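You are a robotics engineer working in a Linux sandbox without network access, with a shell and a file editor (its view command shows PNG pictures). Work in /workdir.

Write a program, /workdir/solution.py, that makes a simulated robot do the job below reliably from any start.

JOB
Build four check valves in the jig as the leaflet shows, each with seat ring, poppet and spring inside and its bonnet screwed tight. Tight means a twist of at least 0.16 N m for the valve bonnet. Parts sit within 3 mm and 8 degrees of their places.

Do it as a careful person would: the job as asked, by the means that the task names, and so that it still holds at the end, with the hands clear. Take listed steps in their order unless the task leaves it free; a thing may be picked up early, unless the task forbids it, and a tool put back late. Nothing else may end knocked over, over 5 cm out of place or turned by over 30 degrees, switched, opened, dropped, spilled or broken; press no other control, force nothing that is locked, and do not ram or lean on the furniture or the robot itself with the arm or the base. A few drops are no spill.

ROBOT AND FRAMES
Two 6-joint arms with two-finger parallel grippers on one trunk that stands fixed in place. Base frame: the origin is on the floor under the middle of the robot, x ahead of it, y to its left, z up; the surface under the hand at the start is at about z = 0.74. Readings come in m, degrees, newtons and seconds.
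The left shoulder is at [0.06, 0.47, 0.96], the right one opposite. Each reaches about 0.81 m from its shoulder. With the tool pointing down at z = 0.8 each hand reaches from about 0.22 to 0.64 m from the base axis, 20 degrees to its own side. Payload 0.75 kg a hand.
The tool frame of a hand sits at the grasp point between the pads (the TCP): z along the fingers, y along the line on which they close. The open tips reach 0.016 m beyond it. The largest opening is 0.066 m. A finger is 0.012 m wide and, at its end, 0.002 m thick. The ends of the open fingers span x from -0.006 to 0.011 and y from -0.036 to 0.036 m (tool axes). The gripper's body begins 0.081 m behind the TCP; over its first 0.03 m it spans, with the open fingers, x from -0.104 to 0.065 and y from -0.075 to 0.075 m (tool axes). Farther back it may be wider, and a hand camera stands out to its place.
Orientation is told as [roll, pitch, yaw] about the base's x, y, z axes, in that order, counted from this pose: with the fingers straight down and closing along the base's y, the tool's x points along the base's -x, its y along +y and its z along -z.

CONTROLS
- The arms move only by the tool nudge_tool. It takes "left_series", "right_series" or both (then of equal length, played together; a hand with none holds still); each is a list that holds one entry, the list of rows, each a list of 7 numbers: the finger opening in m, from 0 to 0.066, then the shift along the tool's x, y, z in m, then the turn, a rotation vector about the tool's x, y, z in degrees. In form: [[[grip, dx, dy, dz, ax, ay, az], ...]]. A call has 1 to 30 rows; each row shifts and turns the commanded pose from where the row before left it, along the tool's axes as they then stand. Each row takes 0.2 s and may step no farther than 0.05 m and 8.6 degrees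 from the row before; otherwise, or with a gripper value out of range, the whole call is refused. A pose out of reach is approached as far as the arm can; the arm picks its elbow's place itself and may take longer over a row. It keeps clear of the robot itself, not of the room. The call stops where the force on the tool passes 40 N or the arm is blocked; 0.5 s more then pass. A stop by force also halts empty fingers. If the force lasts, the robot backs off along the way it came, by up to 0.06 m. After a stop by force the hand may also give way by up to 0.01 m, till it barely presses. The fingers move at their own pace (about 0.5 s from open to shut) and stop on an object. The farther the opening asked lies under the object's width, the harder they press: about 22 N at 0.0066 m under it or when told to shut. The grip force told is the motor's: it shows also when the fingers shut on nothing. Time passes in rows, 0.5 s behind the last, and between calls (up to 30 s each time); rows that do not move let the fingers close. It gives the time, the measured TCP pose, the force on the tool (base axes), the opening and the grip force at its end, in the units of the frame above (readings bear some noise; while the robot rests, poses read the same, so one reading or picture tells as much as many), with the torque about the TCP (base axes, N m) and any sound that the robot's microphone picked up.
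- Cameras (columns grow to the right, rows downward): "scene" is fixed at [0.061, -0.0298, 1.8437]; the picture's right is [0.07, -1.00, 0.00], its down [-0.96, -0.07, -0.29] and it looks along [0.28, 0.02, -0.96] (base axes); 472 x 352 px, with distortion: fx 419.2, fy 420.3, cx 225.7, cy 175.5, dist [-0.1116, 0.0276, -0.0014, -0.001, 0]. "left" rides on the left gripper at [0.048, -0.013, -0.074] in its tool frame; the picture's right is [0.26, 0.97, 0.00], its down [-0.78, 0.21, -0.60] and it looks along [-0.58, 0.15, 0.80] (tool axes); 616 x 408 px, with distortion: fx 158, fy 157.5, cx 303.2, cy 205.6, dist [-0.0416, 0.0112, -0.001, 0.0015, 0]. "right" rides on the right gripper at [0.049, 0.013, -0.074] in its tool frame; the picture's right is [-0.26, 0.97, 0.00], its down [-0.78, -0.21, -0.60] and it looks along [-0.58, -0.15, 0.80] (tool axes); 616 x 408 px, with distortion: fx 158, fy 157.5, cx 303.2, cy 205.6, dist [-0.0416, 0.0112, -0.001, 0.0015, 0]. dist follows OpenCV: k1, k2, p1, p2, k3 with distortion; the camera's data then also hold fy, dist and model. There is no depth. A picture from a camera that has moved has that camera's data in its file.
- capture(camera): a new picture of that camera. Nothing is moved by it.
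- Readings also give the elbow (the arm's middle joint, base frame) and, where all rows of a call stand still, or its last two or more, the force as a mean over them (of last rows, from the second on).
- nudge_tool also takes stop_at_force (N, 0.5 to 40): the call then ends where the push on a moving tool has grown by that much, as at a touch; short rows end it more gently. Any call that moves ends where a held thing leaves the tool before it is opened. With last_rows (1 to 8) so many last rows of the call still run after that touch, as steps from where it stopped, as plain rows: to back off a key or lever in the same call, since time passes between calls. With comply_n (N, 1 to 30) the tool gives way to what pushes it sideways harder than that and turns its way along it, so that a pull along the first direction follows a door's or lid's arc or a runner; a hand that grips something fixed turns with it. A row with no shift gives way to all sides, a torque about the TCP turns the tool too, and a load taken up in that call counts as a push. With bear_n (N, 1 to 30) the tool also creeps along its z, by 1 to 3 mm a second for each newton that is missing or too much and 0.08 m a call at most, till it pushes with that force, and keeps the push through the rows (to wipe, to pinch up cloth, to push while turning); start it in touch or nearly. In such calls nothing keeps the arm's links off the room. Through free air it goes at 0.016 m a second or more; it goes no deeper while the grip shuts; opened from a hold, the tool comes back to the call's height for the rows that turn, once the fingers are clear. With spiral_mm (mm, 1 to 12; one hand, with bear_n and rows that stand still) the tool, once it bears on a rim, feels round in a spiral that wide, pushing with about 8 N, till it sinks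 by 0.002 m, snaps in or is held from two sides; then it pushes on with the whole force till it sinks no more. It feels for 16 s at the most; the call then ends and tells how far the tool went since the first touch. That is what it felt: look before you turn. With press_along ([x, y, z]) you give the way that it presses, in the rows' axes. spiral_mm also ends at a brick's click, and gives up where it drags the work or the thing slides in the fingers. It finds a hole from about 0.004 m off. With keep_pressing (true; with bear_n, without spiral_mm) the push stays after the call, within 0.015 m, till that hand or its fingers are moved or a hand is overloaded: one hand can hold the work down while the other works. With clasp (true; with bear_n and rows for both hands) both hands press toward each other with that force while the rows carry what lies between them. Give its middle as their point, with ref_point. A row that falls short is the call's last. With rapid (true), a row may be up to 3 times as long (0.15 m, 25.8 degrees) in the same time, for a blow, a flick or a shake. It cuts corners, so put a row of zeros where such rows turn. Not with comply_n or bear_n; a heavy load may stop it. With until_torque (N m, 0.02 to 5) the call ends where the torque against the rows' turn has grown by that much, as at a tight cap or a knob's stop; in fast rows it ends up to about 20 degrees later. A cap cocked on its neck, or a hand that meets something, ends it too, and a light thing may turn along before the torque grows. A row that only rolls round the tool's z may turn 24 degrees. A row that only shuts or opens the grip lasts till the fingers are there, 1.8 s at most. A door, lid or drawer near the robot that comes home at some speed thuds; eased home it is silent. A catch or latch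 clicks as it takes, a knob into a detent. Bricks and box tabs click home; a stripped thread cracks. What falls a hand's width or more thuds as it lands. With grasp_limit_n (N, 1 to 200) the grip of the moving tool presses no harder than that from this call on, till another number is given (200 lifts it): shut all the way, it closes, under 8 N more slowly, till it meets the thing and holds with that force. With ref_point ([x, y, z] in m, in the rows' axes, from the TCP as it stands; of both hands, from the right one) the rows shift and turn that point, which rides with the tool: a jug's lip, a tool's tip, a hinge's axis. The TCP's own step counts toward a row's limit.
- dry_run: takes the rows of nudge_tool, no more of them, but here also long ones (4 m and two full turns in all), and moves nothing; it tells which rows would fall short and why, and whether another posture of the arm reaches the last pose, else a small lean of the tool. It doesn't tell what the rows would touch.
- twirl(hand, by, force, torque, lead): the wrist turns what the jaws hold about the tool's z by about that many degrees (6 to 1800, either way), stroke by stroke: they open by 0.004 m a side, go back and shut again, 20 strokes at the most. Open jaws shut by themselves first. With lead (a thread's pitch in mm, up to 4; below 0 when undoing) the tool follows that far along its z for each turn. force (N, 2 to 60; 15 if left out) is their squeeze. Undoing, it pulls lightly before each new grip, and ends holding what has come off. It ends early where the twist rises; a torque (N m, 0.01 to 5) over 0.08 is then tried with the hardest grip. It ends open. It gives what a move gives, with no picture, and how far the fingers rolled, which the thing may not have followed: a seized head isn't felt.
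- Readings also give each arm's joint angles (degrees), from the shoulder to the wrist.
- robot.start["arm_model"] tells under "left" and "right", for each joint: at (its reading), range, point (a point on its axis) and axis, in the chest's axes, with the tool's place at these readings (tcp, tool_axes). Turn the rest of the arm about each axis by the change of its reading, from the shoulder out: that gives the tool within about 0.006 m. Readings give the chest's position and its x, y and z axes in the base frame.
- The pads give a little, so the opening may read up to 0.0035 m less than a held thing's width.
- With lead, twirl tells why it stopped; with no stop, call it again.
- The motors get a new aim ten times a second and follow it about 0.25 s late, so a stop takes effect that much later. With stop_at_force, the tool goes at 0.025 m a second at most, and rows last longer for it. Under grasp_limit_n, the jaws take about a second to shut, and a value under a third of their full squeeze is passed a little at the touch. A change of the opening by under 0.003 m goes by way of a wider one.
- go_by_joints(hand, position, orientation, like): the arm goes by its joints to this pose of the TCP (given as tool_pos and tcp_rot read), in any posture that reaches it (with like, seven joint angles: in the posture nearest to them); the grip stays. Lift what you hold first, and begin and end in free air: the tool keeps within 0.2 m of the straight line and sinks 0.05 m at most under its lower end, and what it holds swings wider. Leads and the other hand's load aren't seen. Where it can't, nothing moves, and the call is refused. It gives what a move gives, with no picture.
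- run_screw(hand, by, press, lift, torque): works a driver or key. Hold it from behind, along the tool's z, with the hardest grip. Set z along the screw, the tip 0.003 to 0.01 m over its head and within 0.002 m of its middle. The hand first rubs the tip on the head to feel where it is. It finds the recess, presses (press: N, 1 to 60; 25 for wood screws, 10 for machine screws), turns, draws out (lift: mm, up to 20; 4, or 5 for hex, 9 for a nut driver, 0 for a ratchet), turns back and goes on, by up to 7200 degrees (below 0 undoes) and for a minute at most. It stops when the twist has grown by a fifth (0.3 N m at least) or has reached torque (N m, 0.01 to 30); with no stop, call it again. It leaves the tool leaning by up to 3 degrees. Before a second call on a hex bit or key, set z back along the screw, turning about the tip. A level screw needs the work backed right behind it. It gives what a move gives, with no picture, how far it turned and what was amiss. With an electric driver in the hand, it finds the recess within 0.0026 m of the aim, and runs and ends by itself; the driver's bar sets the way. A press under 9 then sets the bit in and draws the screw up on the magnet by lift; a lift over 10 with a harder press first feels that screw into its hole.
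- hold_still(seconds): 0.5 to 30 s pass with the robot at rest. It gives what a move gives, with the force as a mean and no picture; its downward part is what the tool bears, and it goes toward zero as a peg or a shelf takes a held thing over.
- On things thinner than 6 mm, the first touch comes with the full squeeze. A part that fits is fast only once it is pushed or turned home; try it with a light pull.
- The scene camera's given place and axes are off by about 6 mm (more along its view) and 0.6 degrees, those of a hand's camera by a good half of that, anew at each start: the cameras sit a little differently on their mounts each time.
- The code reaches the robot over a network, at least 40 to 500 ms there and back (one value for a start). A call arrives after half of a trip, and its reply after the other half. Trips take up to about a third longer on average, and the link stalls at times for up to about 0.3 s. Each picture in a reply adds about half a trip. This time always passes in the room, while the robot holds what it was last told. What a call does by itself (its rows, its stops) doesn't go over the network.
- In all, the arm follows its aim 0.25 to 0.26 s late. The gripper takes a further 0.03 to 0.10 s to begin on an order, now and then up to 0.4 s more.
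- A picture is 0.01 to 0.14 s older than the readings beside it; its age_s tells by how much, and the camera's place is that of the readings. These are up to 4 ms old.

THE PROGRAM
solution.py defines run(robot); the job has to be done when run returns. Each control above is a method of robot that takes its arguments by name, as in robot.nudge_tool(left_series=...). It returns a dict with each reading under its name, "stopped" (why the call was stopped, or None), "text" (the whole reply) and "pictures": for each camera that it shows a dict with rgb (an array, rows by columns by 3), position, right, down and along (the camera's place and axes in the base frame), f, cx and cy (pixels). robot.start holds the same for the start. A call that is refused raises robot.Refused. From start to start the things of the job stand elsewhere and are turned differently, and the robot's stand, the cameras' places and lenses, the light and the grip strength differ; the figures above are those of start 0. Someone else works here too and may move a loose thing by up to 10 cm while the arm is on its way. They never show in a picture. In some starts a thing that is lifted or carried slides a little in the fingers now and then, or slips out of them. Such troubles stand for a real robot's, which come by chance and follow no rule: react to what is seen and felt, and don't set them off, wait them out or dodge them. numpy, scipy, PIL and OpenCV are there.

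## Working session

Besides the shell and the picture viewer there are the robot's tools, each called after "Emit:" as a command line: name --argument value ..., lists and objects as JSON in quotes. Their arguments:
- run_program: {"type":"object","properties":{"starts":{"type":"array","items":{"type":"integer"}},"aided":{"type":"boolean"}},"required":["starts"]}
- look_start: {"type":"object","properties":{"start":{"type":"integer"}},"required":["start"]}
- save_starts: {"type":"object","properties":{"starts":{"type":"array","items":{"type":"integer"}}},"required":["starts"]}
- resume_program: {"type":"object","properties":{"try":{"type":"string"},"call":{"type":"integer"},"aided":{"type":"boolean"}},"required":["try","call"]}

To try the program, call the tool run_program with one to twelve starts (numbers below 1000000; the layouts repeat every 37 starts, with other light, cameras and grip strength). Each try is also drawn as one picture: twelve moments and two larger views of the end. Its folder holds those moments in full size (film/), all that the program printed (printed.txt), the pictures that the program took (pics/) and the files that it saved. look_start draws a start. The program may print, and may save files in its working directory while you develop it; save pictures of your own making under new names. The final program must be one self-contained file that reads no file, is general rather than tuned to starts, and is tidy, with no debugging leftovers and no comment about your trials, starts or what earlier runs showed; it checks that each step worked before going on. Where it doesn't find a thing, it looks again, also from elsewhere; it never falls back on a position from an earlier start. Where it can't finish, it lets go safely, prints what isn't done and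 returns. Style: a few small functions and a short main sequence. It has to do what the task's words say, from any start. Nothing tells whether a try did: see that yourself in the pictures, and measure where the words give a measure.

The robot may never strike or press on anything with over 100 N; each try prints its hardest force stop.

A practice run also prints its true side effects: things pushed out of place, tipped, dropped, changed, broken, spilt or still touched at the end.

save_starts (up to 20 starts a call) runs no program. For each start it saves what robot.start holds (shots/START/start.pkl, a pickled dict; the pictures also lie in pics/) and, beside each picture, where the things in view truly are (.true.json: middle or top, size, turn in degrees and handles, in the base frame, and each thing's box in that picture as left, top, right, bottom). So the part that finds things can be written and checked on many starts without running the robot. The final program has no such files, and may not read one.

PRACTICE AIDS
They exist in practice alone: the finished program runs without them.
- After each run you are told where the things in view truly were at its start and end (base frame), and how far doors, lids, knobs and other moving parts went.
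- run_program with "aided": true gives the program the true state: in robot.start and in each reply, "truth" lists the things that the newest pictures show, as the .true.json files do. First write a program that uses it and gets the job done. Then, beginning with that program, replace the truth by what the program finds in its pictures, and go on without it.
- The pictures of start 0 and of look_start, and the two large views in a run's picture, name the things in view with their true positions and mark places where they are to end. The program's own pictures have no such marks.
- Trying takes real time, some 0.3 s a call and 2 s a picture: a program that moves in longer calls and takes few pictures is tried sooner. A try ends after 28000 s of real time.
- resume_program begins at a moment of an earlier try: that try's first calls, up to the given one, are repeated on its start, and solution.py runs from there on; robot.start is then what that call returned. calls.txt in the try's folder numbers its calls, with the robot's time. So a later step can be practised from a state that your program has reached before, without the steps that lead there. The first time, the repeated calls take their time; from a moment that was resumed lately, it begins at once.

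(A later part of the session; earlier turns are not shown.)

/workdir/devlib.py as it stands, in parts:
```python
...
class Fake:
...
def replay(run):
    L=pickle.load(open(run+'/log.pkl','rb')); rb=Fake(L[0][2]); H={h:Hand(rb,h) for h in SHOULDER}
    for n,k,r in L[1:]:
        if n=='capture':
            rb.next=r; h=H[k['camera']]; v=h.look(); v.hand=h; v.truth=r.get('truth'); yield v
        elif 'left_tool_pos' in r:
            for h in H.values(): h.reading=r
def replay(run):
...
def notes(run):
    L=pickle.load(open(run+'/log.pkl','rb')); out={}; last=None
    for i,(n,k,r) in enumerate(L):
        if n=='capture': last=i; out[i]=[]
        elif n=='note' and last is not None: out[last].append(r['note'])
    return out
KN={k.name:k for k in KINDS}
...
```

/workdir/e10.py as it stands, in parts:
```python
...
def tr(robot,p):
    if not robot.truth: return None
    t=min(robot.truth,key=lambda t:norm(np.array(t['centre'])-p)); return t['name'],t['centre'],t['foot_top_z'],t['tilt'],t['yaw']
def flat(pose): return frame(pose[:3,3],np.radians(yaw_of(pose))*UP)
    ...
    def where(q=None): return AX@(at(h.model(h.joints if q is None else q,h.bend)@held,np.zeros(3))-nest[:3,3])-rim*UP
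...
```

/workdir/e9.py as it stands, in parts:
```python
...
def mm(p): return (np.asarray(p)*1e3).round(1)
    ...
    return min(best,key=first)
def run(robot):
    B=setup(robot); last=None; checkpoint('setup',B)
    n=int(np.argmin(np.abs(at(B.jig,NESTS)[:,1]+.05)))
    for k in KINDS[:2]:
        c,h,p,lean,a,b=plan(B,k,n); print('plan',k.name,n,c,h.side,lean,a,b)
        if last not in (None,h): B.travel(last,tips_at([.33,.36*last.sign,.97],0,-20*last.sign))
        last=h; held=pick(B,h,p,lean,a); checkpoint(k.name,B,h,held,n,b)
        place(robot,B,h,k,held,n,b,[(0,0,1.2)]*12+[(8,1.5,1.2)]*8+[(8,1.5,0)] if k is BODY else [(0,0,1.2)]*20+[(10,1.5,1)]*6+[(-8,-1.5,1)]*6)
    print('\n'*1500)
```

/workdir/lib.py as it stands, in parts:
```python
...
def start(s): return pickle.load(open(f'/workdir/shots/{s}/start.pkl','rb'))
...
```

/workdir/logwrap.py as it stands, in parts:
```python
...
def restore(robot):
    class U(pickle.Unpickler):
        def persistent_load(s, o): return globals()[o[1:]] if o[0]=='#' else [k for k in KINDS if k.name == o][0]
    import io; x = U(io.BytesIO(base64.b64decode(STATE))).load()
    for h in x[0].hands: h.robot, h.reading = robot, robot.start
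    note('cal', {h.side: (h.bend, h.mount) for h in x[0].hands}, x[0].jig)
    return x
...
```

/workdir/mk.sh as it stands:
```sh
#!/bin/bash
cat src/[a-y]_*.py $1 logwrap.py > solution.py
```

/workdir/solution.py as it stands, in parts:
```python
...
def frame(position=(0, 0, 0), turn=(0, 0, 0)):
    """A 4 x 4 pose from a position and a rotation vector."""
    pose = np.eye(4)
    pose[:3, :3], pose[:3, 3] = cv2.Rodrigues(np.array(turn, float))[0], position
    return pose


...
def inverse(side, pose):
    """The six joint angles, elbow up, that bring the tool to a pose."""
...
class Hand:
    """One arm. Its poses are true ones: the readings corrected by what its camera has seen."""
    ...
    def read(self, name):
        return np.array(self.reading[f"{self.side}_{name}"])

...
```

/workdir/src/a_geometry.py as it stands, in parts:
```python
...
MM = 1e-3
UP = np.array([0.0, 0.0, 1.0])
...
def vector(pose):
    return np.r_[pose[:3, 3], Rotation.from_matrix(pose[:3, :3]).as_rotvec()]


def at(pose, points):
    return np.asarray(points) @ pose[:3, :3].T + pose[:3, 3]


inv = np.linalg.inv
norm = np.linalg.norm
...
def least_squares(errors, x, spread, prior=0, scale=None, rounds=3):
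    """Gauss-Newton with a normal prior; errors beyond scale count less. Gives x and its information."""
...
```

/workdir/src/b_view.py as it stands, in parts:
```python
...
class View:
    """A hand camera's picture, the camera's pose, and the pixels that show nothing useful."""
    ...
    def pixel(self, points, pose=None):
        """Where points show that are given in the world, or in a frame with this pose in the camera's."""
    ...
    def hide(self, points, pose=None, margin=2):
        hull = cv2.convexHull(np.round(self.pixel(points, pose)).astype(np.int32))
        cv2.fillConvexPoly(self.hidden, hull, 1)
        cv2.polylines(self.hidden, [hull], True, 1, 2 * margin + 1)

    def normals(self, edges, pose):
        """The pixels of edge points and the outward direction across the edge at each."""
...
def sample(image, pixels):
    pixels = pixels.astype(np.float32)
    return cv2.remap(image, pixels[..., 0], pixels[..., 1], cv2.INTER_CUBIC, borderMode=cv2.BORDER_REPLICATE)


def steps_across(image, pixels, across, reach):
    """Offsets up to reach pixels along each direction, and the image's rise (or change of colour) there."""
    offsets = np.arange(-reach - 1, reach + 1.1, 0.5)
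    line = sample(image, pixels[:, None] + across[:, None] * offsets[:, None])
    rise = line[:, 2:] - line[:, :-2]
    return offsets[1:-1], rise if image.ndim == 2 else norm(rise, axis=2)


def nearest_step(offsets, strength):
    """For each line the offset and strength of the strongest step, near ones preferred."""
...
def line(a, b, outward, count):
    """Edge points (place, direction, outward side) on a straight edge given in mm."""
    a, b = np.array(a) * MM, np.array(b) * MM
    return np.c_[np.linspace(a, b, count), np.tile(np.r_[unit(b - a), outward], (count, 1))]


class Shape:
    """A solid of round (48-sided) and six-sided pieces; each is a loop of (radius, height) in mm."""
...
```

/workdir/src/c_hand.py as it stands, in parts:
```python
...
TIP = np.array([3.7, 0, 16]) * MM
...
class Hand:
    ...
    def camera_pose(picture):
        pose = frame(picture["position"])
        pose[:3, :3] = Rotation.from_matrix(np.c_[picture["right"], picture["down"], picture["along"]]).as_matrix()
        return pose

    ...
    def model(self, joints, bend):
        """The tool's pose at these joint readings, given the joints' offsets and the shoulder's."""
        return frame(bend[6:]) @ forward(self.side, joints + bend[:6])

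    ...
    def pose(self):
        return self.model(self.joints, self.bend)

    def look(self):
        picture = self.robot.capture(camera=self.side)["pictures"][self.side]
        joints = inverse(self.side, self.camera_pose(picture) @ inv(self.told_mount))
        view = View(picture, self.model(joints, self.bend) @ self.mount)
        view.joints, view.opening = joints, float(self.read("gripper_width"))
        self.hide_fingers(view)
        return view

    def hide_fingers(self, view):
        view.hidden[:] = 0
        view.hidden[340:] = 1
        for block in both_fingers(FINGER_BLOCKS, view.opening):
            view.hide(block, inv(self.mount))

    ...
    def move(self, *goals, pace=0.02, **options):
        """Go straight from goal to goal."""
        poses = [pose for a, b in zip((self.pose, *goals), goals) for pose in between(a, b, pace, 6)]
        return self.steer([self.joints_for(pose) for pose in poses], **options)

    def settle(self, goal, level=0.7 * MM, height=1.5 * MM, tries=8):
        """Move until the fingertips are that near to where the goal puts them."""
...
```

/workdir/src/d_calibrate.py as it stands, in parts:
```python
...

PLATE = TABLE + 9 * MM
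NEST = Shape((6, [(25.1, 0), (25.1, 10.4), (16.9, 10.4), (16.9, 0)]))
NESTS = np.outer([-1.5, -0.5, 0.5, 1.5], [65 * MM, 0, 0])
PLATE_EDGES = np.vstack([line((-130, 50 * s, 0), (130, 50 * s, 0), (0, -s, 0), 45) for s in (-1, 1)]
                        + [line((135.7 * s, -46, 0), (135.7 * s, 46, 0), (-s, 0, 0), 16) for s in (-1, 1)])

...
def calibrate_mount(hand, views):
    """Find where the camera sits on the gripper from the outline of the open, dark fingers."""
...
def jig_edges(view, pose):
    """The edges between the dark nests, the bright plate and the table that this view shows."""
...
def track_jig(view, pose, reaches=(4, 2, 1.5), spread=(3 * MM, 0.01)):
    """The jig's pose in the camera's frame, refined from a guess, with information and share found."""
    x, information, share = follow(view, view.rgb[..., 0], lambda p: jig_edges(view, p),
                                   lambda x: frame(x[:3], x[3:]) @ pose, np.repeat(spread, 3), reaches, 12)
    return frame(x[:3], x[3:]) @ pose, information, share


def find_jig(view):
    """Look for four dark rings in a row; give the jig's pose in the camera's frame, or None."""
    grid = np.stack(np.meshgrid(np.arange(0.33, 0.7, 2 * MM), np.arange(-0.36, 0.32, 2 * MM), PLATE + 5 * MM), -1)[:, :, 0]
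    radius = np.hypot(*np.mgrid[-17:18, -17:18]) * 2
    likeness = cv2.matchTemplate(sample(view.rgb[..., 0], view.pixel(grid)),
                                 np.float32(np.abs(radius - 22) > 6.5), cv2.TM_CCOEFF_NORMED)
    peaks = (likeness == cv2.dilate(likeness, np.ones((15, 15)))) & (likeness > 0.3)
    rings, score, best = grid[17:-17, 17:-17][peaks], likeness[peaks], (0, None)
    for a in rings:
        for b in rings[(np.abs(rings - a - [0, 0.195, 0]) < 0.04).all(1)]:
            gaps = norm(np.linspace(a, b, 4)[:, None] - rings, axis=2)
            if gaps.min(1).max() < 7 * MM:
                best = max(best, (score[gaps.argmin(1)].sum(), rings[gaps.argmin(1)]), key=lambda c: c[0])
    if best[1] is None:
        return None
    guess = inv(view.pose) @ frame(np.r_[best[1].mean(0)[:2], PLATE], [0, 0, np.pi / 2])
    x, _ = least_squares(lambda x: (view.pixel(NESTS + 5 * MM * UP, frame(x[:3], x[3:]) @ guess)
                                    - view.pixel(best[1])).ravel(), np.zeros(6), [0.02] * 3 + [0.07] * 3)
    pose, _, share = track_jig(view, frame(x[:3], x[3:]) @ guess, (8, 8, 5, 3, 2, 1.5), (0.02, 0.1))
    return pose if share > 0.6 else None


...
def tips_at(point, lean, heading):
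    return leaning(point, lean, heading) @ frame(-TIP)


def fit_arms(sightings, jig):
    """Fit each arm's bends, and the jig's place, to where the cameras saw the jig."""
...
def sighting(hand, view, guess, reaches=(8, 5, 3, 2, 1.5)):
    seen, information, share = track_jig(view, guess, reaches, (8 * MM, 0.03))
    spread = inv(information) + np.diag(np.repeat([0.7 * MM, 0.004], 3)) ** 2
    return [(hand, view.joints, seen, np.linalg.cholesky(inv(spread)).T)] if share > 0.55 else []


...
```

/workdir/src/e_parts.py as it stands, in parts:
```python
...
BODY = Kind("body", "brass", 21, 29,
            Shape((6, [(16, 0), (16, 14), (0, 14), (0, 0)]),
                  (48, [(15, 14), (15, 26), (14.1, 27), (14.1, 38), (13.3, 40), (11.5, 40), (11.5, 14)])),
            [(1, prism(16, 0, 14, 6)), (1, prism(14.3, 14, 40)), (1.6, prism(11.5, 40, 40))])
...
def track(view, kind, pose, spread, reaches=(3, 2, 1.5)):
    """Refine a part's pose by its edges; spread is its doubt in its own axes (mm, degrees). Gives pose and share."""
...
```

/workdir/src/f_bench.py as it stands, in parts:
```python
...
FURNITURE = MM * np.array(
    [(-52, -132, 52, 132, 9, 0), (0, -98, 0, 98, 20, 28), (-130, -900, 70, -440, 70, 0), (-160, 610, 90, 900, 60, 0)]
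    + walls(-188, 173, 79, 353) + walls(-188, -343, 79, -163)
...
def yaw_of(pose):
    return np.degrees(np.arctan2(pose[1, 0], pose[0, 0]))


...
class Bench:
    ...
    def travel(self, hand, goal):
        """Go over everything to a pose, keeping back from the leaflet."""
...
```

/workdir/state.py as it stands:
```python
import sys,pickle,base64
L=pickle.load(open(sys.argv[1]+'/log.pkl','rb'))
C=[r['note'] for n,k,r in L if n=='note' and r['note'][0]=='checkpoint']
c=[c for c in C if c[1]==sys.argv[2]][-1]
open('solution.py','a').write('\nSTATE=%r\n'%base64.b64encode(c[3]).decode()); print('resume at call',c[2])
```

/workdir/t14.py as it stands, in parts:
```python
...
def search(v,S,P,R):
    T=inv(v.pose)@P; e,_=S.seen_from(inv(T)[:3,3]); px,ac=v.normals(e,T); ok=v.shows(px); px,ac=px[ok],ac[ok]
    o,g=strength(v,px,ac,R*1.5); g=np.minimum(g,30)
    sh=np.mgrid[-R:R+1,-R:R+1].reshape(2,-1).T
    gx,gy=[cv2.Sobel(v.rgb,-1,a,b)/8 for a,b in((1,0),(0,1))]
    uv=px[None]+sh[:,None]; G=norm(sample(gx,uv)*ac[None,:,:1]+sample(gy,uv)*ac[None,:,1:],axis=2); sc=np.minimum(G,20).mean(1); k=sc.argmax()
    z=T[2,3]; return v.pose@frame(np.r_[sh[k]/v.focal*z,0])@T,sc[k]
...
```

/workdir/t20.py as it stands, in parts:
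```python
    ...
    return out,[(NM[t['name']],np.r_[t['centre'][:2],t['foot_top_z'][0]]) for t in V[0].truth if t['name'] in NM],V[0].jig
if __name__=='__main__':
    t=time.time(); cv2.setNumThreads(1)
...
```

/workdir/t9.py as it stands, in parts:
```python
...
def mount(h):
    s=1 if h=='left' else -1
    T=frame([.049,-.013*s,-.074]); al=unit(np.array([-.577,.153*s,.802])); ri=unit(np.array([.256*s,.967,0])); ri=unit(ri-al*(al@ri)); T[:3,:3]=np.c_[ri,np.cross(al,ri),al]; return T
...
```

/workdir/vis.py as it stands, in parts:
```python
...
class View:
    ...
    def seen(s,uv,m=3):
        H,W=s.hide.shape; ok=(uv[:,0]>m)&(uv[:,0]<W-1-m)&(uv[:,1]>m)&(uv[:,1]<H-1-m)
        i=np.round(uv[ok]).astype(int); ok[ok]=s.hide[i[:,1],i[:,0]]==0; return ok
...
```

```bash
cd /workdir && cat runs/020_start7/printed.txt | grep -v '^$' | sed 's/  */ /g; s/\[ /[/g' | cut -c1-230
```

```text
 held [-0.9 -0. -1.1] change [0. 0.1 -0.1] [0. 0. -0.3] 0.74
 jig [-0.9 -0.7 1. ] [-0.1 0.2 -0.1] 0.88 
 held [-0.9 -0.1 -1. ] change [0.1 0. -0.1] [-0.1 0.1 -0.2] 0.74
 jig [0. 0.4 0.1] [0.1 0.2 -0.1] 0.82 
T (5, 0) [5. 0.] 3.9[6.9 -0.2 2.1][6.7 -0.1 1.9][7. -0. 1.9] vis [6.6 -0.2 1.6] [-0.5 -0.1] 0.1 0.74 0.79
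T (3, 0) [2.6 -0.2] 4.1[4.8 -0.2 4.6][4.1 -0.4 2.3][4.5 -0.6 2.3][4.7 -0.6 2.1] vis [4.4 -0.5 1.7] [-0.6 0.2] 0.0 0.72 0.77
T (2, 0) [2. 0.4] 4.3[4.3 -0.1 4.2][3.8 -0. 2.7][3.7 -0. 2.1][3.6 -0.1 1.9][3.9 -0.1 2. ] vis [3.5 -0.1 1.7] [-0.4 0.1] -0.2 0.73 0.79
T (1, 0) [1.1 -0. ] 6.1[3.1 -0.7 5.5][3.1 -0.4 5.1][2.7 -0.2 4.6][2.5 -0.1 4.4][2.9 -0.2 4.2] vis [2.7 -0.6 4. ] [-0.8 0.3] -0.5 0.74 0.79
T (0, 0) [0.3 0.3] 6.1[1.6 -0.2 4.3][1.7 -0.4 3.7][1.5 -0.3 3.3][1.2 -0.1 2.4][1.6 -0.3 2. ][1.4 -0.3 1.9][2. -0.4 1.9] vis [1.9 -0.6 1.4] [-1. 0.3] -0.1 0.68 0.78
T (-1, 0) [-0.6 0.4] 3.8[0.4 -0.1 4.2][0. -0.2 2.3][0. -0.1 1.8][-1. 0.6 -0.1][-1.4 0.6 -0.7][-0.9 0.6 -1. ][-1.7 0.6 -1.4][-1.7 0.6 -1.7] vis [-2.1 0.6 -2.1] [0.3 -0.2] 0.3 0.64 0.73
T (-2, 0) [-1.7 0.2] 4.1[0.2 -0.3 2.8][-0.5 0.2 0.7][-1.2 0.2 -0.6][-0.9 0. -1.8][-0.9 0.2 -2.5][-1.2 -0.1 -3.2] vis [-1.4 0. -3.9] [-0.2 -0. ] 0.2 0.61 0.77
T (-3, 0) [-2.7 0.5] 3.8[-0.5 -0.1 4. ][-1.4 0.1 1.3][-0.8 -0.1 1.3][-1.5 -0.3 -0.6][-1.7 0.1 -2.3][-1.5 -0.1 -3.1] vis [-1.7 -0.2 -3.4] [-0.4 0.4] 0.1 0.62 0.77
T (-5, 0) [-4.9 -0.6] 4.3[-4.3 -1. 1.9][-4.3 -0.9 1.9][-4.3 -0.9 1.9] vis [-4.4 -1.1 1.1] [-0. 0.4] -0.2 0.77 0.77
T (-1, 4) [-1.1 4.4] 4.6[2.3 4. 4.6][1.2 3.8 1.9][1.4 3.7 1.9][1.6 3.7 1.8] vis [1.2 3.6 1.2] [-0.6 0.1] 0.0 0.71 0.8
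T (-1, 2) [-1.1 2.3] 4.7[-0.1 1.6 2.4][0.7 1.4 2.1][0.3 1.3 0.8][0.4 1.1 0.8][0.4 0.8 0.6] vis [-0.1 0.6 0.2] [-0.2 0.2] -0.2 0.74 0.83
T (-1, 1) [-0.7 1.1] 6.7[1.3 0.7 6.2][1.2 0.9 5.8][0.6 0.9 4.1][0.7 0.7 4. ][1. 0.6 3.8] vis [0.8 0.5 3.5] [-0.6 0.2] 0.0 0.73 0.79
T (-1, -1) [-1.2 -0.5] 3.4[-1.4 0.1 0.3][-1.2 -0.1 -0.8][-1.4 -0.1 -1.7][-1.9 0. -3.5] vis [-2.3 -0. -4.1] [0.5 0. ] 0.2 0.64 0.79
T (-1, -2) [-1. -1.6] 6.3[1.7 -1.5 4.9][-0.2 -0.9 1.7][-0.2 -0.9 0.9][-0.2 -0.9 0.4][-0. -1. 0.4][0. -0.9 0.4] vis [-0.7 -1. -0. ] [-0.1 0.3] -0.1 0.7 0.8
T (-1, -4) [-0.5 -3.7] 4.1[1.6 -4. 5.2][1.7 -3.9 5.1] vis [1.3 -4.3 4.9] [-0.7 -0.1] -0.3 0.75 0.83
```

```bash
cd /workdir && python - <<'E'
from devlib import *
L=pickle.load(open('runs/020_start7/log.pkl','rb')); rb=Fake(L[0][2]); h=Hand(rb,'right')
import base64,io,re
src=open('runs/020_start7/solution.py').read(); st=base64.b64decode(re.search(r"STATE='(.*)'",src).group(1))
class U(pickle.Unpickler):
    def persistent_load(s,o): return globals()[o[1:]] if o[0]=='#' else KN[o]
x=U(io.BytesIO(st)).load(); h.aim=x[1].aim; print(np.degrees(x[1].sag)); prev=None; c=0
for i,(n,k,r) in enumerate(L):
    if n=='capture': print('cap')
    if n!='nudge_tool': continue
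    h.reading=r; rows=k['right_series'][0]
    for w in rows: h.aim=h.aim@frame(w[1:4],np.radians(w[4:]))
    q=h.joints; a=inverse('right',h.aim); c+=1
    if prev is not None and 10<c<48: print(i,len(rows),'cmd-q',np.degrees(a-q).round(2),'dq',np.degrees(q-prev).round(2),'dcmd',np.degrees(a-pa).round(2)[[1,2,4]])
    if c>48: break
    prev=q; pa=a
print(np.degrees(q))
E
```

```text
[ 0.0004 -1.9239 -0.3201  0.1696 -0.3288 -0.1108]
cap
cap
cap
21 1 cmd-q [ 0.14 -0.5  -0.8  -0.29 -0.21  0.44] dq [ 0.02  0.41 -0.31 -0.45  0.76  0.27] dcmd [ 0.09 -0.38  0.11]
22 1 cmd-q [ 0.07 -3.28 -0.32  0.19 -0.51 -0.02] dq [ 0.01  0.03 -0.02 -0.35 -0.39  0.25] dcmd [-2.74  0.46 -0.68]
23 1 cmd-q [ 0.04 -3.31 -0.22  0.55 -0.23 -0.25] dq [-0.01 -0.04  0.    0.07 -0.05 -0.05] dcmd [-0.08  0.1   0.23]
24 1 cmd-q [ 0.09 -2.33 -0.27 -0.05 -0.13  0.11] dq [-0.01 -0.01  0.03  0.6  -0.01 -0.35] dcmd [ 0.97 -0.02  0.09]
25 1 cmd-q [ 0.13 -2.55 -0.38  0.17 -0.01  0.08] dq [ 0.01 -0.04  0.1  -0.79 -0.14  0.38] dcmd [-0.25 -0.01 -0.01]
26 1 cmd-q [ 0.07 -1.36 -0.62  0.02  0.1   0.03] dq [ 0.03 -0.07  0.01  0.77  0.13 -0.32] dcmd [ 1.12 -0.23  0.24]
27 1 cmd-q [-0.02 -1.72 -0.5  -0.42 -0.27  0.41] dq [-0.03  0.08 -0.13 -0.18  0.22 -0.06] dcmd [-0.28 -0.   -0.16]
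28 1 cmd-q [ 0.02 -2.14 -0.37  0.41 -0.07 -0.47] dq [ 0.04 -0.08  0.11 -0.85 -0.5   1.  ] dcmd [-0.5   0.24 -0.29]
29 1 cmd-q [-0.07 -1.57 -0.52  0.45  0.09 -0.28] dq [-0.07  0.01 -0.03  0.61  0.4  -0.86] dcmd [ 0.57 -0.18  0.56]
30 1 cmd-q [ 0.03 -0.25 -0.54 -0.04  0.19  0.09] dq [ 0.01 -0.05  0.09  0.22 -0.3  -0.16] dcmd [ 1.27  0.07 -0.2 ]
31 1 cmd-q [ 0.06 -0.41 -0.45  0.27 -0.1  -0.11] dq [-0.01  0.21  0.01 -0.09 -0.03  0.03] dcmd [ 0.05  0.1  -0.32]
32 1 cmd-q [ 0.07 -0.32 -0.42  0.1  -0.04  0.01] dq [-0.02  0.02 -0.02  0.08 -0.09 -0.08] dcmd [ 0.11  0.   -0.02]
33 1 cmd-q [ 0.04 -0.25 -0.4   0.18 -0.12 -0.07] dq [ 0.    0.05 -0.05 -0.    0.    0.  ] dcmd [ 0.12 -0.03 -0.07]
cap
37 1 cmd-q [ 0.02 -3.55 -0.48  0.03 -0.02 -0.08] dq [ 0.03  0.01  0.02  0.15 -0.1   0.01] dcmd [-3.29 -0.05 -0.01]
38 2 cmd-q [-0.06 -3.26 -0.23 -0.35  0.36  0.43] dq [ 0.01 -0.53  0.26 -0.18  0.79  0.2 ] dcmd [-0.24  0.5   1.18]
39 1 cmd-q [-0.08 -1.09 -0.69 -0.12  0.29  0.1 ] dq [-0.02 -0.07  0.19 -0.01 -1.05 -0.06] dcmd [ 2.1  -0.26 -1.13]
40 1 cmd-q [-0.03 -0.45 -1.01  0.03  0.37 -0.07] dq [ 0.01  0.14 -0.05 -0.15  0.65  0.22] dcmd [ 0.78 -0.38  0.73]
41 1 cmd-q [-0.08 -0.55 -0.97  0.16 -0.03 -0.19] dq [-0.   -0.01  0.    0.04  0.03 -0.12] dcmd [-0.11  0.05 -0.37]
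42 1 cmd-q [-0.06 -0.54 -0.9   0.14 -0.14 -0.1 ] dq [-0.01  0.06 -0.11 -0.01  0.06  0.  ] dcmd [ 0.07 -0.04 -0.05]
43 1 cmd-q [-0.02 -1.29 -0.7  -0.02 -0.11  0.11] dq [-0.   -0.   -0.    0.18 -0.15 -0.23] dcmd [-0.76  0.19 -0.12]
44 1 cmd-q [-0.   -0.31 -0.6   0.01  0.3   0.05] dq [ 0.01  0.07 -0.04  0.02 -0.25 -0.01] dcmd [1.05 0.06 0.16]
45 1 cmd-q [ 0.01 -0.26 -0.71  0.05  0.15  0.03] dq [ 0.01  0.12  0.07 -0.03 -0.09  0.01] dcmd [ 0.16 -0.04 -0.25]
46 1 cmd-q [ 0.05 -0.29 -0.66 -0.13  0.06  0.19] dq [-0.04  0.05  0.01  0.15 -0.   -0.15] dcmd [ 0.02  0.06 -0.09]
47 1 cmd-q [ 0.02 -0.25 -0.68  0.02  0.1   0.06] dq [-0.01  0.01  0.03  0.01 -0.03 -0.02] dcmd [0.05 0.01 0.  ]
48 1 cmd-q [-0.   -0.19 -0.55  0.08  0.04 -0.12] dq [ 0.01  0.04 -0.09 -0.06  0.02  0.15] dcmd [ 0.1   0.04 -0.04]
cap
52 1 cmd-q [-0.01 -3.43 -0.7  -0.08 -0.01  0.09] dq [ 0.02 -0.07  0.04  0.11  0.08 -0.05] dcmd [-3.31 -0.11  0.03]
53 2 cmd-q [-0.1  -3.4   0.    0.07 -0.12  0.11] dq [-0.1  -0.34  0.03 -0.63  1.13  0.07] dcmd [-0.31  0.73  1.02]
54 1 cmd-q [ 0.17 -2.76  0.06  0.15 -0.61 -0.05] dq [ 0.02 -0.08  0.19  0.76 -0.96 -0.39] dcmd [ 0.56  0.24 -1.45]
55 1 cmd-q [ 0.12 -3.41  0.18 -0.17 -0.5   0.42] dq [-0.01  0.04 -0.07 -0.24 -0.06 -0.12] dcmd [-0.61  0.06  0.05]
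56 1 cmd-q [ 0.17 -3.41  0.22  0.08 -0.42  0.19] dq [ 0.01 -0.03  0.04 -0.05 -0.05  0.42] dcmd [-0.03  0.07  0.03]
57 1 cmd-q [ 0.12 -3.42  0.28  0.16 -0.41 -0.24] dq [ 0.01 -0.04  0.02 -0.01  0.02  0.02] dcmd [-0.05  0.08  0.03]
58 1 cmd-q [ 0.1  -3.3   0.04  0.06 -0.24 -0.21] dq [ 0.   -0.16  0.28  0.1  -0.2  -0.1 ] dcmd [-0.05  0.05 -0.03]
59 1 cmd-q [ 0.04 -0.44 -0.44  0.14  0.09 -0.1 ] dq [ 0.02 -0.02  0.2  -0.06 -0.33  0.12] dcmd [ 2.84 -0.29 -0.  ]
60 1 cmd-q [ 0.04 -0.49 -0.27  0.07 -0.19  0.02] dq [ 0.02  0.02  0.04  0.01 -0.06  0.01] dcmd [-0.02  0.21 -0.35]
61 1 cmd-q [ 0.05 -0.42 -0.43  0.04 -0.11  0.06] dq [ 0.01 -0.03  0.17  0.03 -0.14 -0.03] dcmd [ 0.03  0.02 -0.06]
62 1 cmd-q [ 0.07 -0.53 -0.12  0.03 -0.44  0.06] dq [-0.01  0.08 -0.14  0.04  0.2  -0.03] dcmd [-0.03  0.17 -0.13]
63 1 cmd-q [ 0.05 -0.39 -0.26  0.1  -0.09  0.1 ] dq [ 0.01  0.01  0.04 -0.   -0.17 -0.09] dcmd [ 0.16 -0.1   0.17]
cap
[ 41.8187  47.5248  69.6574  13.9605  45.455  -30.5519]
```

```bash
cd /workdir && python - <<'E'
s=open('e9.py').read()
s=s[:s.index('def run(robot):')]+'''def run(robot):
    B,=restore(robot); h=B.hands[1]; h.grip=0; lean=20; hd=45; jig=B.jig
    for name,p in (('table',[-.11,.062,-.009]),('plate',[-.11,.04,0]),('nest',[-.0975-.021*.5,.021*.866,.0104]),('floor',[-.0975,0,0]),('plate',[-.11,-.04,0]),('plate',[-.065,.04,0]),('table',[-.065,.065,-.009])):
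        P=at(jig,p); B.travel(h,tips_at(P+.025*UP,lean,hd)); h.settle(tips_at(P+.012*UP,lean,hd),1*MM,2*MM,4); stall=0
        for i in range(14):
            z=at(h.pose,TIP)[2]; h.move(tips_at(np.r_[P[:2],z-(3+stall)*MM],lean,hd),learn=0); stall=stall+1 if z-at(h.pose,TIP)[2]<.4*MM else 0
            if stall==4: break
        v=h.look(); seen,_,sh=track_jig(v,inv(v.pose)@jig,(5,3,2,1.5))
        print(name,'arm',mm(at(inv(jig)@h.pose,TIP)),'vision',mm(at(inv(v.pose@seen)@h.pose,TIP)),round(sh,2))
        h.move(frame(.03*UP)@h.pose)
'''
open('e11.py','w').write(s)
E
./mk.sh e11.py; python state.py runs/019_start7 setup
```

```text
resume at call 52
```

Emit:
resume_program --try "019_start7" --call 52

```text
start 7: the program ran to its end; ended at 156 s after 87 calls; force stops 0; side effects: none; picture: runs/021_start7/film.png
truly, at the start (base frame, m): valve body middle [0.308, 0.137, 0.76], turned -82.0 degrees; valve body middle [0.348, 0.276, 0.764], turned -72.0 degrees; valve body middle [0.518, 0.291, 0.764], turned 94.0 degrees; valve body middle [0.411, 0.135, 0.76], turned 95.0 degrees; seat ring middle [0.298, -0.055, 0.744], turned 114.0 degrees; seat ring middle [0.313, -0.213, 0.748], turned -133.0 degrees; seat ring middle [0.404, -0.127, 0.744], turned -82.0 degrees; seat ring middle [0.386, -0.394, 0.744], turned -132.0 degrees; poppet middle [0.401, -0.014, 0.753], turned 38.0 degrees; poppet middle [0.35, -0.28, 0.757], turned 154.0 degrees; poppet middle [0.516, -0.294, 0.757], turned 75.0 degrees; poppet middle [0.603, -0.328, 0.753], turned -140.0 degrees; valve spring middle [0.274, 0.009, 0.75], turned 44.0 degrees; valve spring middle [0.344, -0.327, 0.754], turned 78.0 degrees; valve spring middle [0.289, -0.127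, 0.75], turned -177.0 degrees; valve spring middle [0.358, -0.089, 0.75], turned -144.0 degrees
truly, at the end (base frame, m): valve body middle [0.308, 0.137, 0.76], turned -82.0 degrees; valve body middle [0.348, 0.276, 0.764], turned -72.0 degrees; valve body middle [0.518, 0.291, 0.764], turned 94.0 degrees; valve body middle [0.411, 0.135, 0.76], turned 95.0 degrees; seat ring middle [0.298, -0.055, 0.744], turned 114.0 degrees; seat ring middle [0.313, -0.213, 0.748], turned -133.0 degrees; seat ring middle [0.312, -0.114, 0.744], turned -95.0 degrees; poppet middle [0.401, -0.014, 0.753], turned 38.0 degrees; poppet middle [0.35, -0.28, 0.757], turned 154.0 degrees; poppet middle [0.516, -0.294, 0.757], turned 75.0 degrees; poppet middle [0.603, -0.328, 0.753], turned -140.0 degrees; valve spring middle [0.274, 0.009, 0.75], turned 44.0 degrees; valve spring middle [0.344, -0.327, 0.754], turned 78.0 degrees; valve spring middle [0.289, -0.127, 0.75], turned -177.0 degrees; valve spring middle [0.358, -0.089, 0.75], turned -144.0 degrees; valve bonnet middle [0.383, 0.07, 0.763], turned 3.0 degrees
table arm [-110.7   61.9   -5.3] vision [-110.7   61.9   -5.3] 0
plate arm [-108.7   38.8    6.8] vision [-107.    38.7    7.3] 0.93
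nest arm [-106.5   18.    16.7] vision [-106.    17.1   13.8] 0.73
floor arm [-96.6  -1.    6.7] vision [-96.6  -1.7   5. ] 0.76
plate arm [-109.5  -40.8    6.7] vision [-108.8  -42.7    3.5] 0.41
plate arm [-65.   39.8   6.3] vision [-64.7  36.2   1.7] 0.75
table arm [-65.9  64.9  -5.6] vision [-65.5  59.8  -9.9] 0.74
```

```bash
cd /workdir && ls shots | wc -l; cat > t32.py <<'E'
from devlib import *
import os
R=[]
for s in sorted(os.listdir('shots'),key=int):
    st=pickle.load(open(f'shots/{s}/start.pkl','rb')); p=st['pictures']['scene']; v=View(p,Hand.camera_pose(p))
    grid=np.stack(np.meshgrid(np.arange(0.33,0.7,MM),np.arange(-0.36,0.32,MM),.760),-1)[:,:,0]
    radius=np.hypot(*np.mgrid[-31:32,-31:32])
    T=cv2.GaussianBlur(np.float32(np.abs(radius-22)>4.5),(0,0),2)
    lk=cv2.matchTemplate(sample(v.rgb[...,0],v.pixel(grid)),T,cv2.TM_CCOEFF_NORMED); lk=cv2.GaussianBlur(lk,(0,0),1)
    pk=(lk==cv2.dilate(lk,np.ones((31,31))))&(lk>.55); I=np.argwhere(pk); P=[]
    for i,j in I:
        if min(i,j)<1 or i>=lk.shape[0]-1 or j>=lk.shape[1]-1: continue
        di=.5*(lk[i-1,j]-lk[i+1,j])/(lk[i-1,j]-2*lk[i,j]+lk[i+1,j]); dj=.5*(lk[i,j-1]-lk[i,j+1])/(lk[i,j-1]-2*lk[i,j]+lk[i,j+1]); P.append((j+dj,i+di))
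    P=np.array(P)
    if len(P)<3: continue
    P=P[np.abs(P[:,0]-np.median(P[:,0]))<8]; P=P[np.argsort(P[:,1])]; d=norm(np.diff(P,axis=0),axis=1)
    if len(d)>=2 and np.abs(d-64).max()<4: R.append(d.mean()); print(s,d.round(1),end='; ')
print(); print(len(R),np.mean(R),np.std(R))
E
python t32.py
```

```text
37
0 [63.2 63.7 63.7]; 1 [63.3 63.6 63.2]; 3 [65.3 64.7 64.1]; 4 [64.5 65.4 64.5]; 6 [63.6 64.  63.6]; 8 [65.2 64.9 65. ]; 9 [63.  63.1 63.7]; 10 [63.  63.4 62.5]; 11 [65.3 64.4 64.2]; 12 [65.1 64.8 64.8]; 13 [62.4 62.3 62.3]; 14 [63.2 63.4 63.3]; 15 [63.5 63.6 63.6]; 17 [64.  64.  63.7]; 18 [63.  63.2]; 19 [63.9 63.9]; 20 [63.9 64.7]; 21 [63.8 63.6 63.7]; 22 [64.9 65.1 64.5]; 23 [63.5 63.7 64.1]; 28 [63.7 63.9 63.6]; 32 [64.  64.  63.7]; 35 [64.1 64.6 64.1]; 36 [64.8 64.6 66. ]; 
24 63.94475323198616 0.7178244292562977
```

```bash
cd /workdir && sed -i 's/^PLATE = TABLE + 9 \* MM/PLATE = TABLE + 12 * MM/; s/\[65 \* MM, 0, 0\]/[64 * MM, 0, 0]/; s/\[0, 0.195, 0\]/[0, 0.192, 0]/' src/d_calibrate.py && cat > t33.py <<'E'
from devlib import *
def setdims(d):
    global NEST,PLATE_EDGES
    o,i,hh,a,b=d
    NEST=Shape((6,[(o,0),(o,hh),(i,hh),(i,0)]))
    PLATE_EDGES=np.vstack([line((-128,b*s,0),(128,b*s,0),(0,-s,0),45) for s in(-1,1)]+[line((a*s,-45,0),(a*s,45,0),(-s,0,0),16) for s in(-1,1)])
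d0=np.array([24.7,16.65,10.2,133.6,49.2])
def deform(e,dd):
    p=e[:,:3].copy(); pl=np.abs(p[:,2])<1e-9; isplate=(np.abs(np.abs(p[:,1])-d0[4]*MM)<1e-6)|(np.abs(np.abs(p[:,0])-d0[3]*MM)<1e-6)
    c=NESTS[np.abs(p[:,:1]-NESTS[:,0]).argmin(1)]; r=p-c; ap=np.maximum(np.abs(r[:,0]),.5*np.abs(r[:,0])+.866*np.abs(r[:,1])); outer=ap>.02
    r[:,:2]*=np.where(outer,1+dd[0]/d0[0],1+dd[1]/d0[1])[:,None]; r[:,2]*=1+dd[2]/d0[2]
    q=p*[1+dd[3]/d0[3],1+dd[4]/d0[4],1]
    return np.where(isplate[:,None],q,r+c)
setdims(d0)
for run in sorted(glob.glob('runs/010_*')):
    D=[]
    for v in replay(run):
        if v.tag and v.tag[0]=='survey': continue
        T,inf,sh=track_jig(v,inv(v.pose)@v.jig,(8,5,3,2,1.5),(8*MM,.03))
        if sh<.7: continue
        e=jig_edges(v,T); px,ac=v.normals(e,T); off,rise=nearest_step(*steps_across(v.rgb[...,0],px,ac,1.5)); k=rise>15
        D.append((v,T,e[k],(px+ac*off[:,None])[k],ac[k]))
        if len(D)>=14: break
    def err(x): return np.concatenate([((v.pixel(deform(e,x[:5]),frame(x[6+6*j:9+6*j],x[9+6*j:12+6*j])@T)-f)*a).sum(1)+x[5] for j,(v,T,e,f,a) in enumerate(D)])
    out=[]
    for sb in (1e-4,1):
        x,inf=least_squares(err,np.zeros(6+6*len(D)),np.r_[[1]*5,sb,[1]*6*len(D)],scale=.3); out.append(np.r_[d0+x[:5],x[5],np.median(np.abs(err(x)))].round(2))
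    print(run[5:],len(D),*out)
E
python t33.py
```

```text
010_start1 14 [ 24.32  16.59   9.84 133.6   49.2   -0.     0.15] [ 24.41  16.57  10.37 133.6   49.2   -0.17   0.14]
010_start10 14 [ 24.26  16.57   9.55 133.6   49.2   -0.     0.16] [ 24.38  16.53  10.23 133.6   49.2   -0.22   0.15]
010_start11 14 [ 24.34  16.57   9.91 133.6   49.2   -0.     0.14] [ 24.38  16.56  10.08 133.6   49.2   -0.06   0.14]
010_start12 14 [ 24.34  16.61   9.81 133.6   49.2   -0.     0.15] [ 24.42  16.59  10.26 133.6   49.2   -0.15   0.15]
010_start2 14 [ 24.41  16.58   9.98 133.6   49.2   -0.     0.12] [ 24.48  16.57  10.37 133.6   49.2   -0.13   0.12]
010_start3 13 [ 24.37  16.61  10.05 133.6   49.2   -0.     0.17] [ 24.42  16.6   10.38 133.6   49.2   -0.1    0.16]
010_start4 13 [ 24.39  16.58  10.09 133.6   49.2   -0.     0.12] [ 24.43  16.58  10.3  133.6   49.2   -0.06   0.12]
010_start5 14 [ 24.37  16.61  10.   133.6   49.2   -0.     0.15] [ 24.44  16.6   10.41 133.6   49.2   -0.12   0.15]
010_start6 14 [ 24.34  16.61   9.85 133.6   49.2   -0.     0.13] [ 24.43  16.58  10.33 133.6   49.2   -0.15   0.13]
010_start7 14 [ 24.34  16.61   9.86 133.6   49.2   -0.     0.13] [ 24.42  16.59  10.24 133.6   49.2   -0.12   0.12]
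010_start8 14 [ 24.39  16.57  10.   133.6   49.2   -0.     0.12] [ 24.45  16.56  10.32 133.6   49.2   -0.1    0.13]
010_start9 14 [ 24.31  16.6    9.75 133.6   49.2   -0.     0.15] [ 24.4   16.57  10.24 133.6   49.2   -0.16   0.15]
```

```bash
cd /workdir && sed -i 's/^setdims(d0)/setdims(d0); import devlib; devlib.NEST=NEST; devlib.PLATE_EDGES=PLATE_EDGES/' t33.py && python t33.py
```

```text
010_start1 14 [ 24.69  16.86   9.91 133.94  49.39  -0.     0.14] [ 25.03  16.56  10.55 133.69  48.95  -0.35   0.13]
010_start10 14 [ 24.63  16.86   9.67 133.75  49.33  -0.     0.15] [ 25.06  16.49  10.46 133.46  48.76  -0.44   0.13]
010_start11 14 [ 24.77  16.74   9.84 133.73  49.11  -0.     0.13] [ 25.05  16.49  10.36 133.51  48.7   -0.3    0.12]
010_start12 14 [ 24.71  16.87   9.9  133.93  49.39  -0.     0.14] [ 25.08  16.54  10.58 133.65  48.89  -0.39   0.14]
010_start2 14 [ 24.78  16.84  10.13 133.95  49.53  -0.     0.12] [ 25.07  16.6   10.67 133.74  49.19  -0.3    0.11]
010_start3 13 [ 24.72  16.85  10.09 133.89  49.39  -0.     0.16] [ 24.98  16.62  10.56 133.68  49.08  -0.27   0.16]
010_start4 13 [ 24.79  16.8   10.15 133.81  49.35  -0.     0.11] [ 25.03  16.6   10.64 133.66  49.06  -0.25   0.11]
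010_start5 14 [ 24.73  16.86  10.07 133.96  49.41  -0.     0.15] [ 25.04  16.59  10.63 133.73  49.04  -0.32   0.15]
010_start6 14 [ 24.73  16.87   9.95 133.93  49.42  -0.     0.13] [ 25.07  16.57  10.59 133.68  48.98  -0.36   0.12]
010_start7 14 [ 24.74  16.85   9.95 133.84  49.35  -0.     0.12] [ 25.05  16.57  10.51 133.6   48.92  -0.33   0.11]
010_start8 14 [ 24.78  16.79  10.07 133.91  49.39  -0.     0.11] [ 25.03  16.58  10.58 133.69  49.05  -0.26   0.11]
010_start9 14 [ 24.67  16.88   9.92 133.93  49.45  -0.     0.15] [ 25.02  16.58  10.54 133.69  49.01  -0.35   0.14]
```

```bash
cd /workdir && sed -e 's/steps_across(v.rgb\[...,0\],px,ac,1.5)); k=rise>15/steps_across(255*(v.rgb[...,0]\/255)**G,px,ac,1.5)); k=rise>6/' -e 's/^for run in sorted(glob.glob(.runs\/010_\*.)):/for G,run in [(g,r) for g in (1.6,2.2) for r in sorted(glob.glob("runs\/010_*"))[:6]]:/' t33.py > t34.py && python t34.py
```

```text
010_start1 14 [ 24.87  16.7   10.17 133.9   49.28  -0.     0.12] [ 25.05  16.54  10.53 133.77  49.04  -0.19   0.11]
010_start10 14 [ 24.85  16.67  10.02 133.75  49.22  -0.     0.12] [ 25.07  16.48  10.45 133.6   48.93  -0.23   0.11]
010_start11 14 [ 24.91  16.63  10.1  133.72  49.05  -0.     0.11] [ 25.05  16.5   10.38 133.6   48.84  -0.16   0.11]
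010_start12 14 [ 24.87  16.71  10.15 133.9   49.25  -0.     0.11] [ 25.08  16.52  10.54 133.74  48.96  -0.22   0.11]
010_start2 14 [ 24.89  16.74  10.36 133.9   49.49  -0.     0.12] [ 25.08  16.59  10.7  133.76  49.28  -0.19   0.12]
010_start3 13 [ 24.9   16.71  10.27 133.88  49.28  -0.     0.13] [ 25.03  16.59  10.52 133.77  49.12  -0.14   0.12]
010_start1 14 [ 25.    16.59  10.42 133.84  49.22  -0.     0.12] [ 25.07  16.53  10.56 133.78  49.13  -0.07   0.12]
010_start10 14 [ 25.02  16.54  10.33 133.72  49.17  -0.     0.12] [ 25.09  16.48  10.46 133.67  49.08  -0.07   0.12]
010_start11 14 [ 25.02  16.55  10.32 133.69  49.01  -0.     0.11] [ 25.07  16.51  10.41 133.65  48.94  -0.05   0.11]
010_start12 14 [ 25.    16.59  10.39 133.85  49.17  -0.     0.11] [ 25.09  16.52  10.55 133.79  49.05  -0.09   0.11]
010_start2 14 [ 24.98  16.67  10.54 133.85  49.47  -0.     0.13] [ 25.1   16.58  10.74 133.77  49.34  -0.11   0.13]
010_start3 13 [ 25.03  16.6   10.45 133.82  49.17  -0.     0.12] [ 25.05  16.58  10.49 133.8   49.15  -0.02   0.12]
```

```bash
cd /workdir && python - <<'E'
s=open('src/b_view.py').read()
s=s.replace('''    """Offsets up to reach pixels along each direction, and the image's rise (or change of colour) there."""
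    offsets = np.arange(-reach - 1, reach + 1.1, 0.5)
    line = sample(image, pixels[:, None] + across[:, None] * offsets[:, None])
    rise = line[:, 2:] - line[:, :-2]
''','''    """Offsets up to reach pixels along each direction, and the image's rise (or change of colour) there.

    Steps are placed in linear light, where blur does not shift them, and sized in grey levels."""
    offsets = np.arange(-reach - 1, reach + 1.1, 0.5)
    light = sample(image ** 2.2, pixels[:, None] + across[:, None] * offsets[:, None])
    level = np.maximum(light.mean(1, keepdims=True), 20 ** 2.2)
    rise = (light[:, 2:] - light[:, :-2]) / (2.2 * level ** (1.2 / 2.2))
''')
open('src/b_view.py','w').write(s)
s=open('src/d_calibrate.py').read()
s=s.replace("NEST = Shape((6, [(25.1, 0), (25.1, 10.4), (16.9, 10.4), (16.9, 0)]))","NEST = Shape((6, [(25.05, 0), (25.05, 10.4), (16.55, 10.4), (16.55, 0)]))")
s=s.replace("line((-130, 50 * s, 0), (130, 50 * s, 0), (0, -s, 0), 45)","line((-128, 49.1 * s, 0), (128, 49.1 * s, 0), (0, -s, 0), 45)").replace("line((135.7 * s, -46, 0), (135.7 * s, 46, 0), (-s, 0, 0), 16)","line((133.8 * s, -45, 0), (133.8 * s, 45, 0), (-s, 0, 0), 16)")
open('src/d_calibrate.py','w').write(s)
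s=open('src/f_bench.py').read()
s=s.replace("(-52, -132, 52, 132, 9, 0), (0, -98, 0, 98, 20, 28)","(-50, -134, 50, 134, 12, 0), (0, -96, 0, 96, 22.5, 29)")
open('src/f_bench.py','w').write(s)
E
cat > t35.py <<'E'
from devlib import *
def recal(run,verbose=True):
    V=list(replay(run)); H={v.hand.side:v.hand for v in V}; S=[]; jig=V[0].jig
    for s,h in H.items():
        C=[v for v in V if v.hand is h][:7]; m0=h.mount.copy()
        for v in C: S+=sighting(h,v,inv(v.pose)@jig)
        h.mount=frame([0.049,-0.013*h.sign,-0.074]); h.mount[:3,:3]=h.told_mount[:3,:3]; sh=calibrate_mount(h,C)
        if verbose: print('  mount',s,round(sh,2),(vector(inv(m0)@h.mount)*1e3).round(1))
    for i in range(2): jig=fit_arms(S,jig)
    for v in V: v.old=v.pose; v.pose=v.hand.model(v.joints,v.hand.bend)@v.hand.mount; v.jig=jig; v.hand.hide_fingers(v)
    if verbose: print('  jig',vector(jig),len(S),[(h.bend[6:]*1e3).round(1) for h in H.values()])
    return V
if __name__=='__main__':
  for run in sys.argv[1:]:
    print(run); N=notes(run); V=recal(run)
    for v in V:
        ns=N[v.i]
        for n in ns:
            if n[0]=='fit' and v.truth and v.opening>KN[n[1]].grip_width+.004 and n[2][2,3]<.748:
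                k=KN[n[1]]; p=v.pose@inv(v.old)@n[2]; p=frame(p[:3,3],UP*np.radians(yaw_of(p))); p,sh=track(v,k,p,[6,6,6,0,0,5*k.six_sided]); p,sh=track(v,k,p,[6,6,6,0,0,5*k.six_sided])
                t=min(v.truth,key=lambda t:norm(t['centre'][:2]-p[:2,3]))
                if sh>.5: print('   ',k.name,'cam z',round(v.pose[2,3]*1e3-740),'dz %.1f'%((p[2,3]-t['foot_top_z'][0])*1e3),((p[:2,3]-t['centre'][:2])*1e3).round(1),round(sh,2))
E
python t35.py runs/015_start9 runs/015_start7
```

```text
runs/015_start9
  mount left 0.88 [ 0.1  0.2 -0.4 -0.4 -1.   0.3]
  mount right 0.92 [ 0.3 -0.2 -0.  -3.7 -2.5  0.3]
  jig [0.5245 0.0431 0.752  0.     0.     1.5827] 14 [array([ 0.4,  1.6, -2.2]), array([-0.4, -1.6,  0.4])]
    body cam z 147 dz 0.5 [0.9 2.2] 0.72
    body cam z 119 dz 0.4 [0.8 1.6] 0.71
    body cam z 92 dz 0.5 [0.6 2.4] 0.73
    seat ring cam z 122 dz -0.8 [1.9 2.5] 0.81
    seat ring cam z 92 dz -1.1 [2.5 2.8] 0.63
    poppet cam z 141 dz -0.3 [3. 2.] 0.76
    poppet cam z 110 dz 0.2 [2.4 1.9] 0.79
    poppet cam z 94 dz 0.3 [2.  1.7] 0.79
    spring cam z 134 dz -2.7 [3.7 2.5] 0.76
    spring cam z 103 dz -1.6 [3.8 2.2] 0.87
    spring cam z 86 dz -1.7 [4.  2.3] 0.85
    bonnet cam z 131 dz 0.8 [65.8 18.3] 0.74
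    bonnet cam z 102 dz 1.0 [65.4 18.6] 0.75
    bonnet cam z 57 dz 1.1 [65.  18.3] 0.68
runs/015_start7
  mount left 0.82 [ 0.1  0.  -0.1 -1.2 -1.3 -0.4]
  mount right 0.72 [-0.3  0.1  0.1  0.2  1.1 -1.3]
  jig [ 0.4803 -0.0007  0.752   0.      0.      1.589 ] 14 [array([ 0.3,  1.9, -0.1]), array([-0.3, -1.9,  0.2])]
    body cam z 143 dz -1.2 [-0.2 11.9] 0.77
    body cam z 119 dz -1.3 [-0.1 12.1] 0.7
    body cam z 94 dz -0.8 [-0.3 12.2] 0.69
    body cam z 90 dz -1.2 [ 0.  12.1] 0.69
    seat ring cam z 124 dz -1.7 [7.9 5.8] 0.78
    seat ring cam z 97 dz -2.2 [8.1 6.4] 0.58
    seat ring cam z 85 dz -2.6 [8.7 6.7] 0.54
    poppet cam z 148 dz 2.6 [12.1 11.8] 0.74
    poppet cam z 121 dz 3.1 [11.7 11.8] 0.79
    poppet cam z 104 dz 3.2 [11.7 11.8] 0.81
    spring cam z 146 dz -3.2 [5.3 4.5] 0.76
    spring cam z 115 dz -1.2 [5.3 4.7] 0.85
    spring cam z 98 dz -1.6 [5.3 4.6] 0.87
    bonnet cam z 165 dz -0.5 [-86.9  24.3] 0.64
```

```bash
cd /workdir && cat > t36.py <<'E'
from devlib import *
def rel(v,ns,k,n,hd):
    fit=[x for x in ns if x[0]=='fit' and x[1]==k.name][0][2]; jig=[x for x in ns if x[0]=='jig'][0][1]
    for i in range(2): fit,sh=track(v,k,fit,[5,5,5,3,3,3*k.six_sided])
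    v.hide(at(fit,k.shape.points)); seen=inv(v.pose)@jig
    for i in range(2): seen,_,s2=track_jig(v,seen,(5,3,2,1.5))
    N=v.pose@seen@frame(NESTS[n]); a=np.radians(hd); AX=np.array([[np.cos(a),np.sin(a),0],[-np.sin(a),np.cos(a),0],UP])
    return (AX@(fit[:3,3]-N[:3,3])*1e3).round(1),(at(v.hand.mount@inv(v.pose)@fit,k.grip_height*UP)*1e3-TIP*1e3).round(1),round(sh,2),round(s2,2),(AX@(N[:3,3]-at(jig,NESTS[n]))*1e3).round(1)
if __name__=='__main__':
    run='runs/020_start7'; N=notes(run)
    for v in replay(run):
        if any(n[0]=='jig' for n in N[v.i]): print(v.i,*rel(v,N[v.i],BODY,1,55))
    print()
    for run,n in(('runs/015_start9',0),):
      N=notes(run)
      for v in replay(run):
        ns=N[v.i]
        if any(x[0]=='jig' for x in ns) and ns[0][1]!='body':
            v.hide(at(ns[0][2],KN[ns[0][1]].shape.points)); print(v.i,ns[0][1],*rel(v,ns,BODY,n,40)[::2])
E
python t36.py
```

```text
Traceback (most recent call last):
  File "/workdir/t36.py", line 11, in <module>
    for v in replay(run):
             ~~~~~~^^^^^
  File "/workdir/devlib.py", line 30, in replay
    L=pickle.load(open(run+'/log.pkl','rb')); rb=Fake(L[0][2]); H={h:Hand(rb,h) for h in SHOULDER}; tag=None; jig=None
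                                                                     ~~~~^^^^^^
  File "/workdir/src/c_hand.py", line 33, in __init__
    self.told_mount = inv(self.aim) @ self.camera_pose(robot.start["pictures"][side])
                                                       ~~~~~~~~~~~~~~~~~~~~~~~^^^^^^
KeyError: 'left'
```

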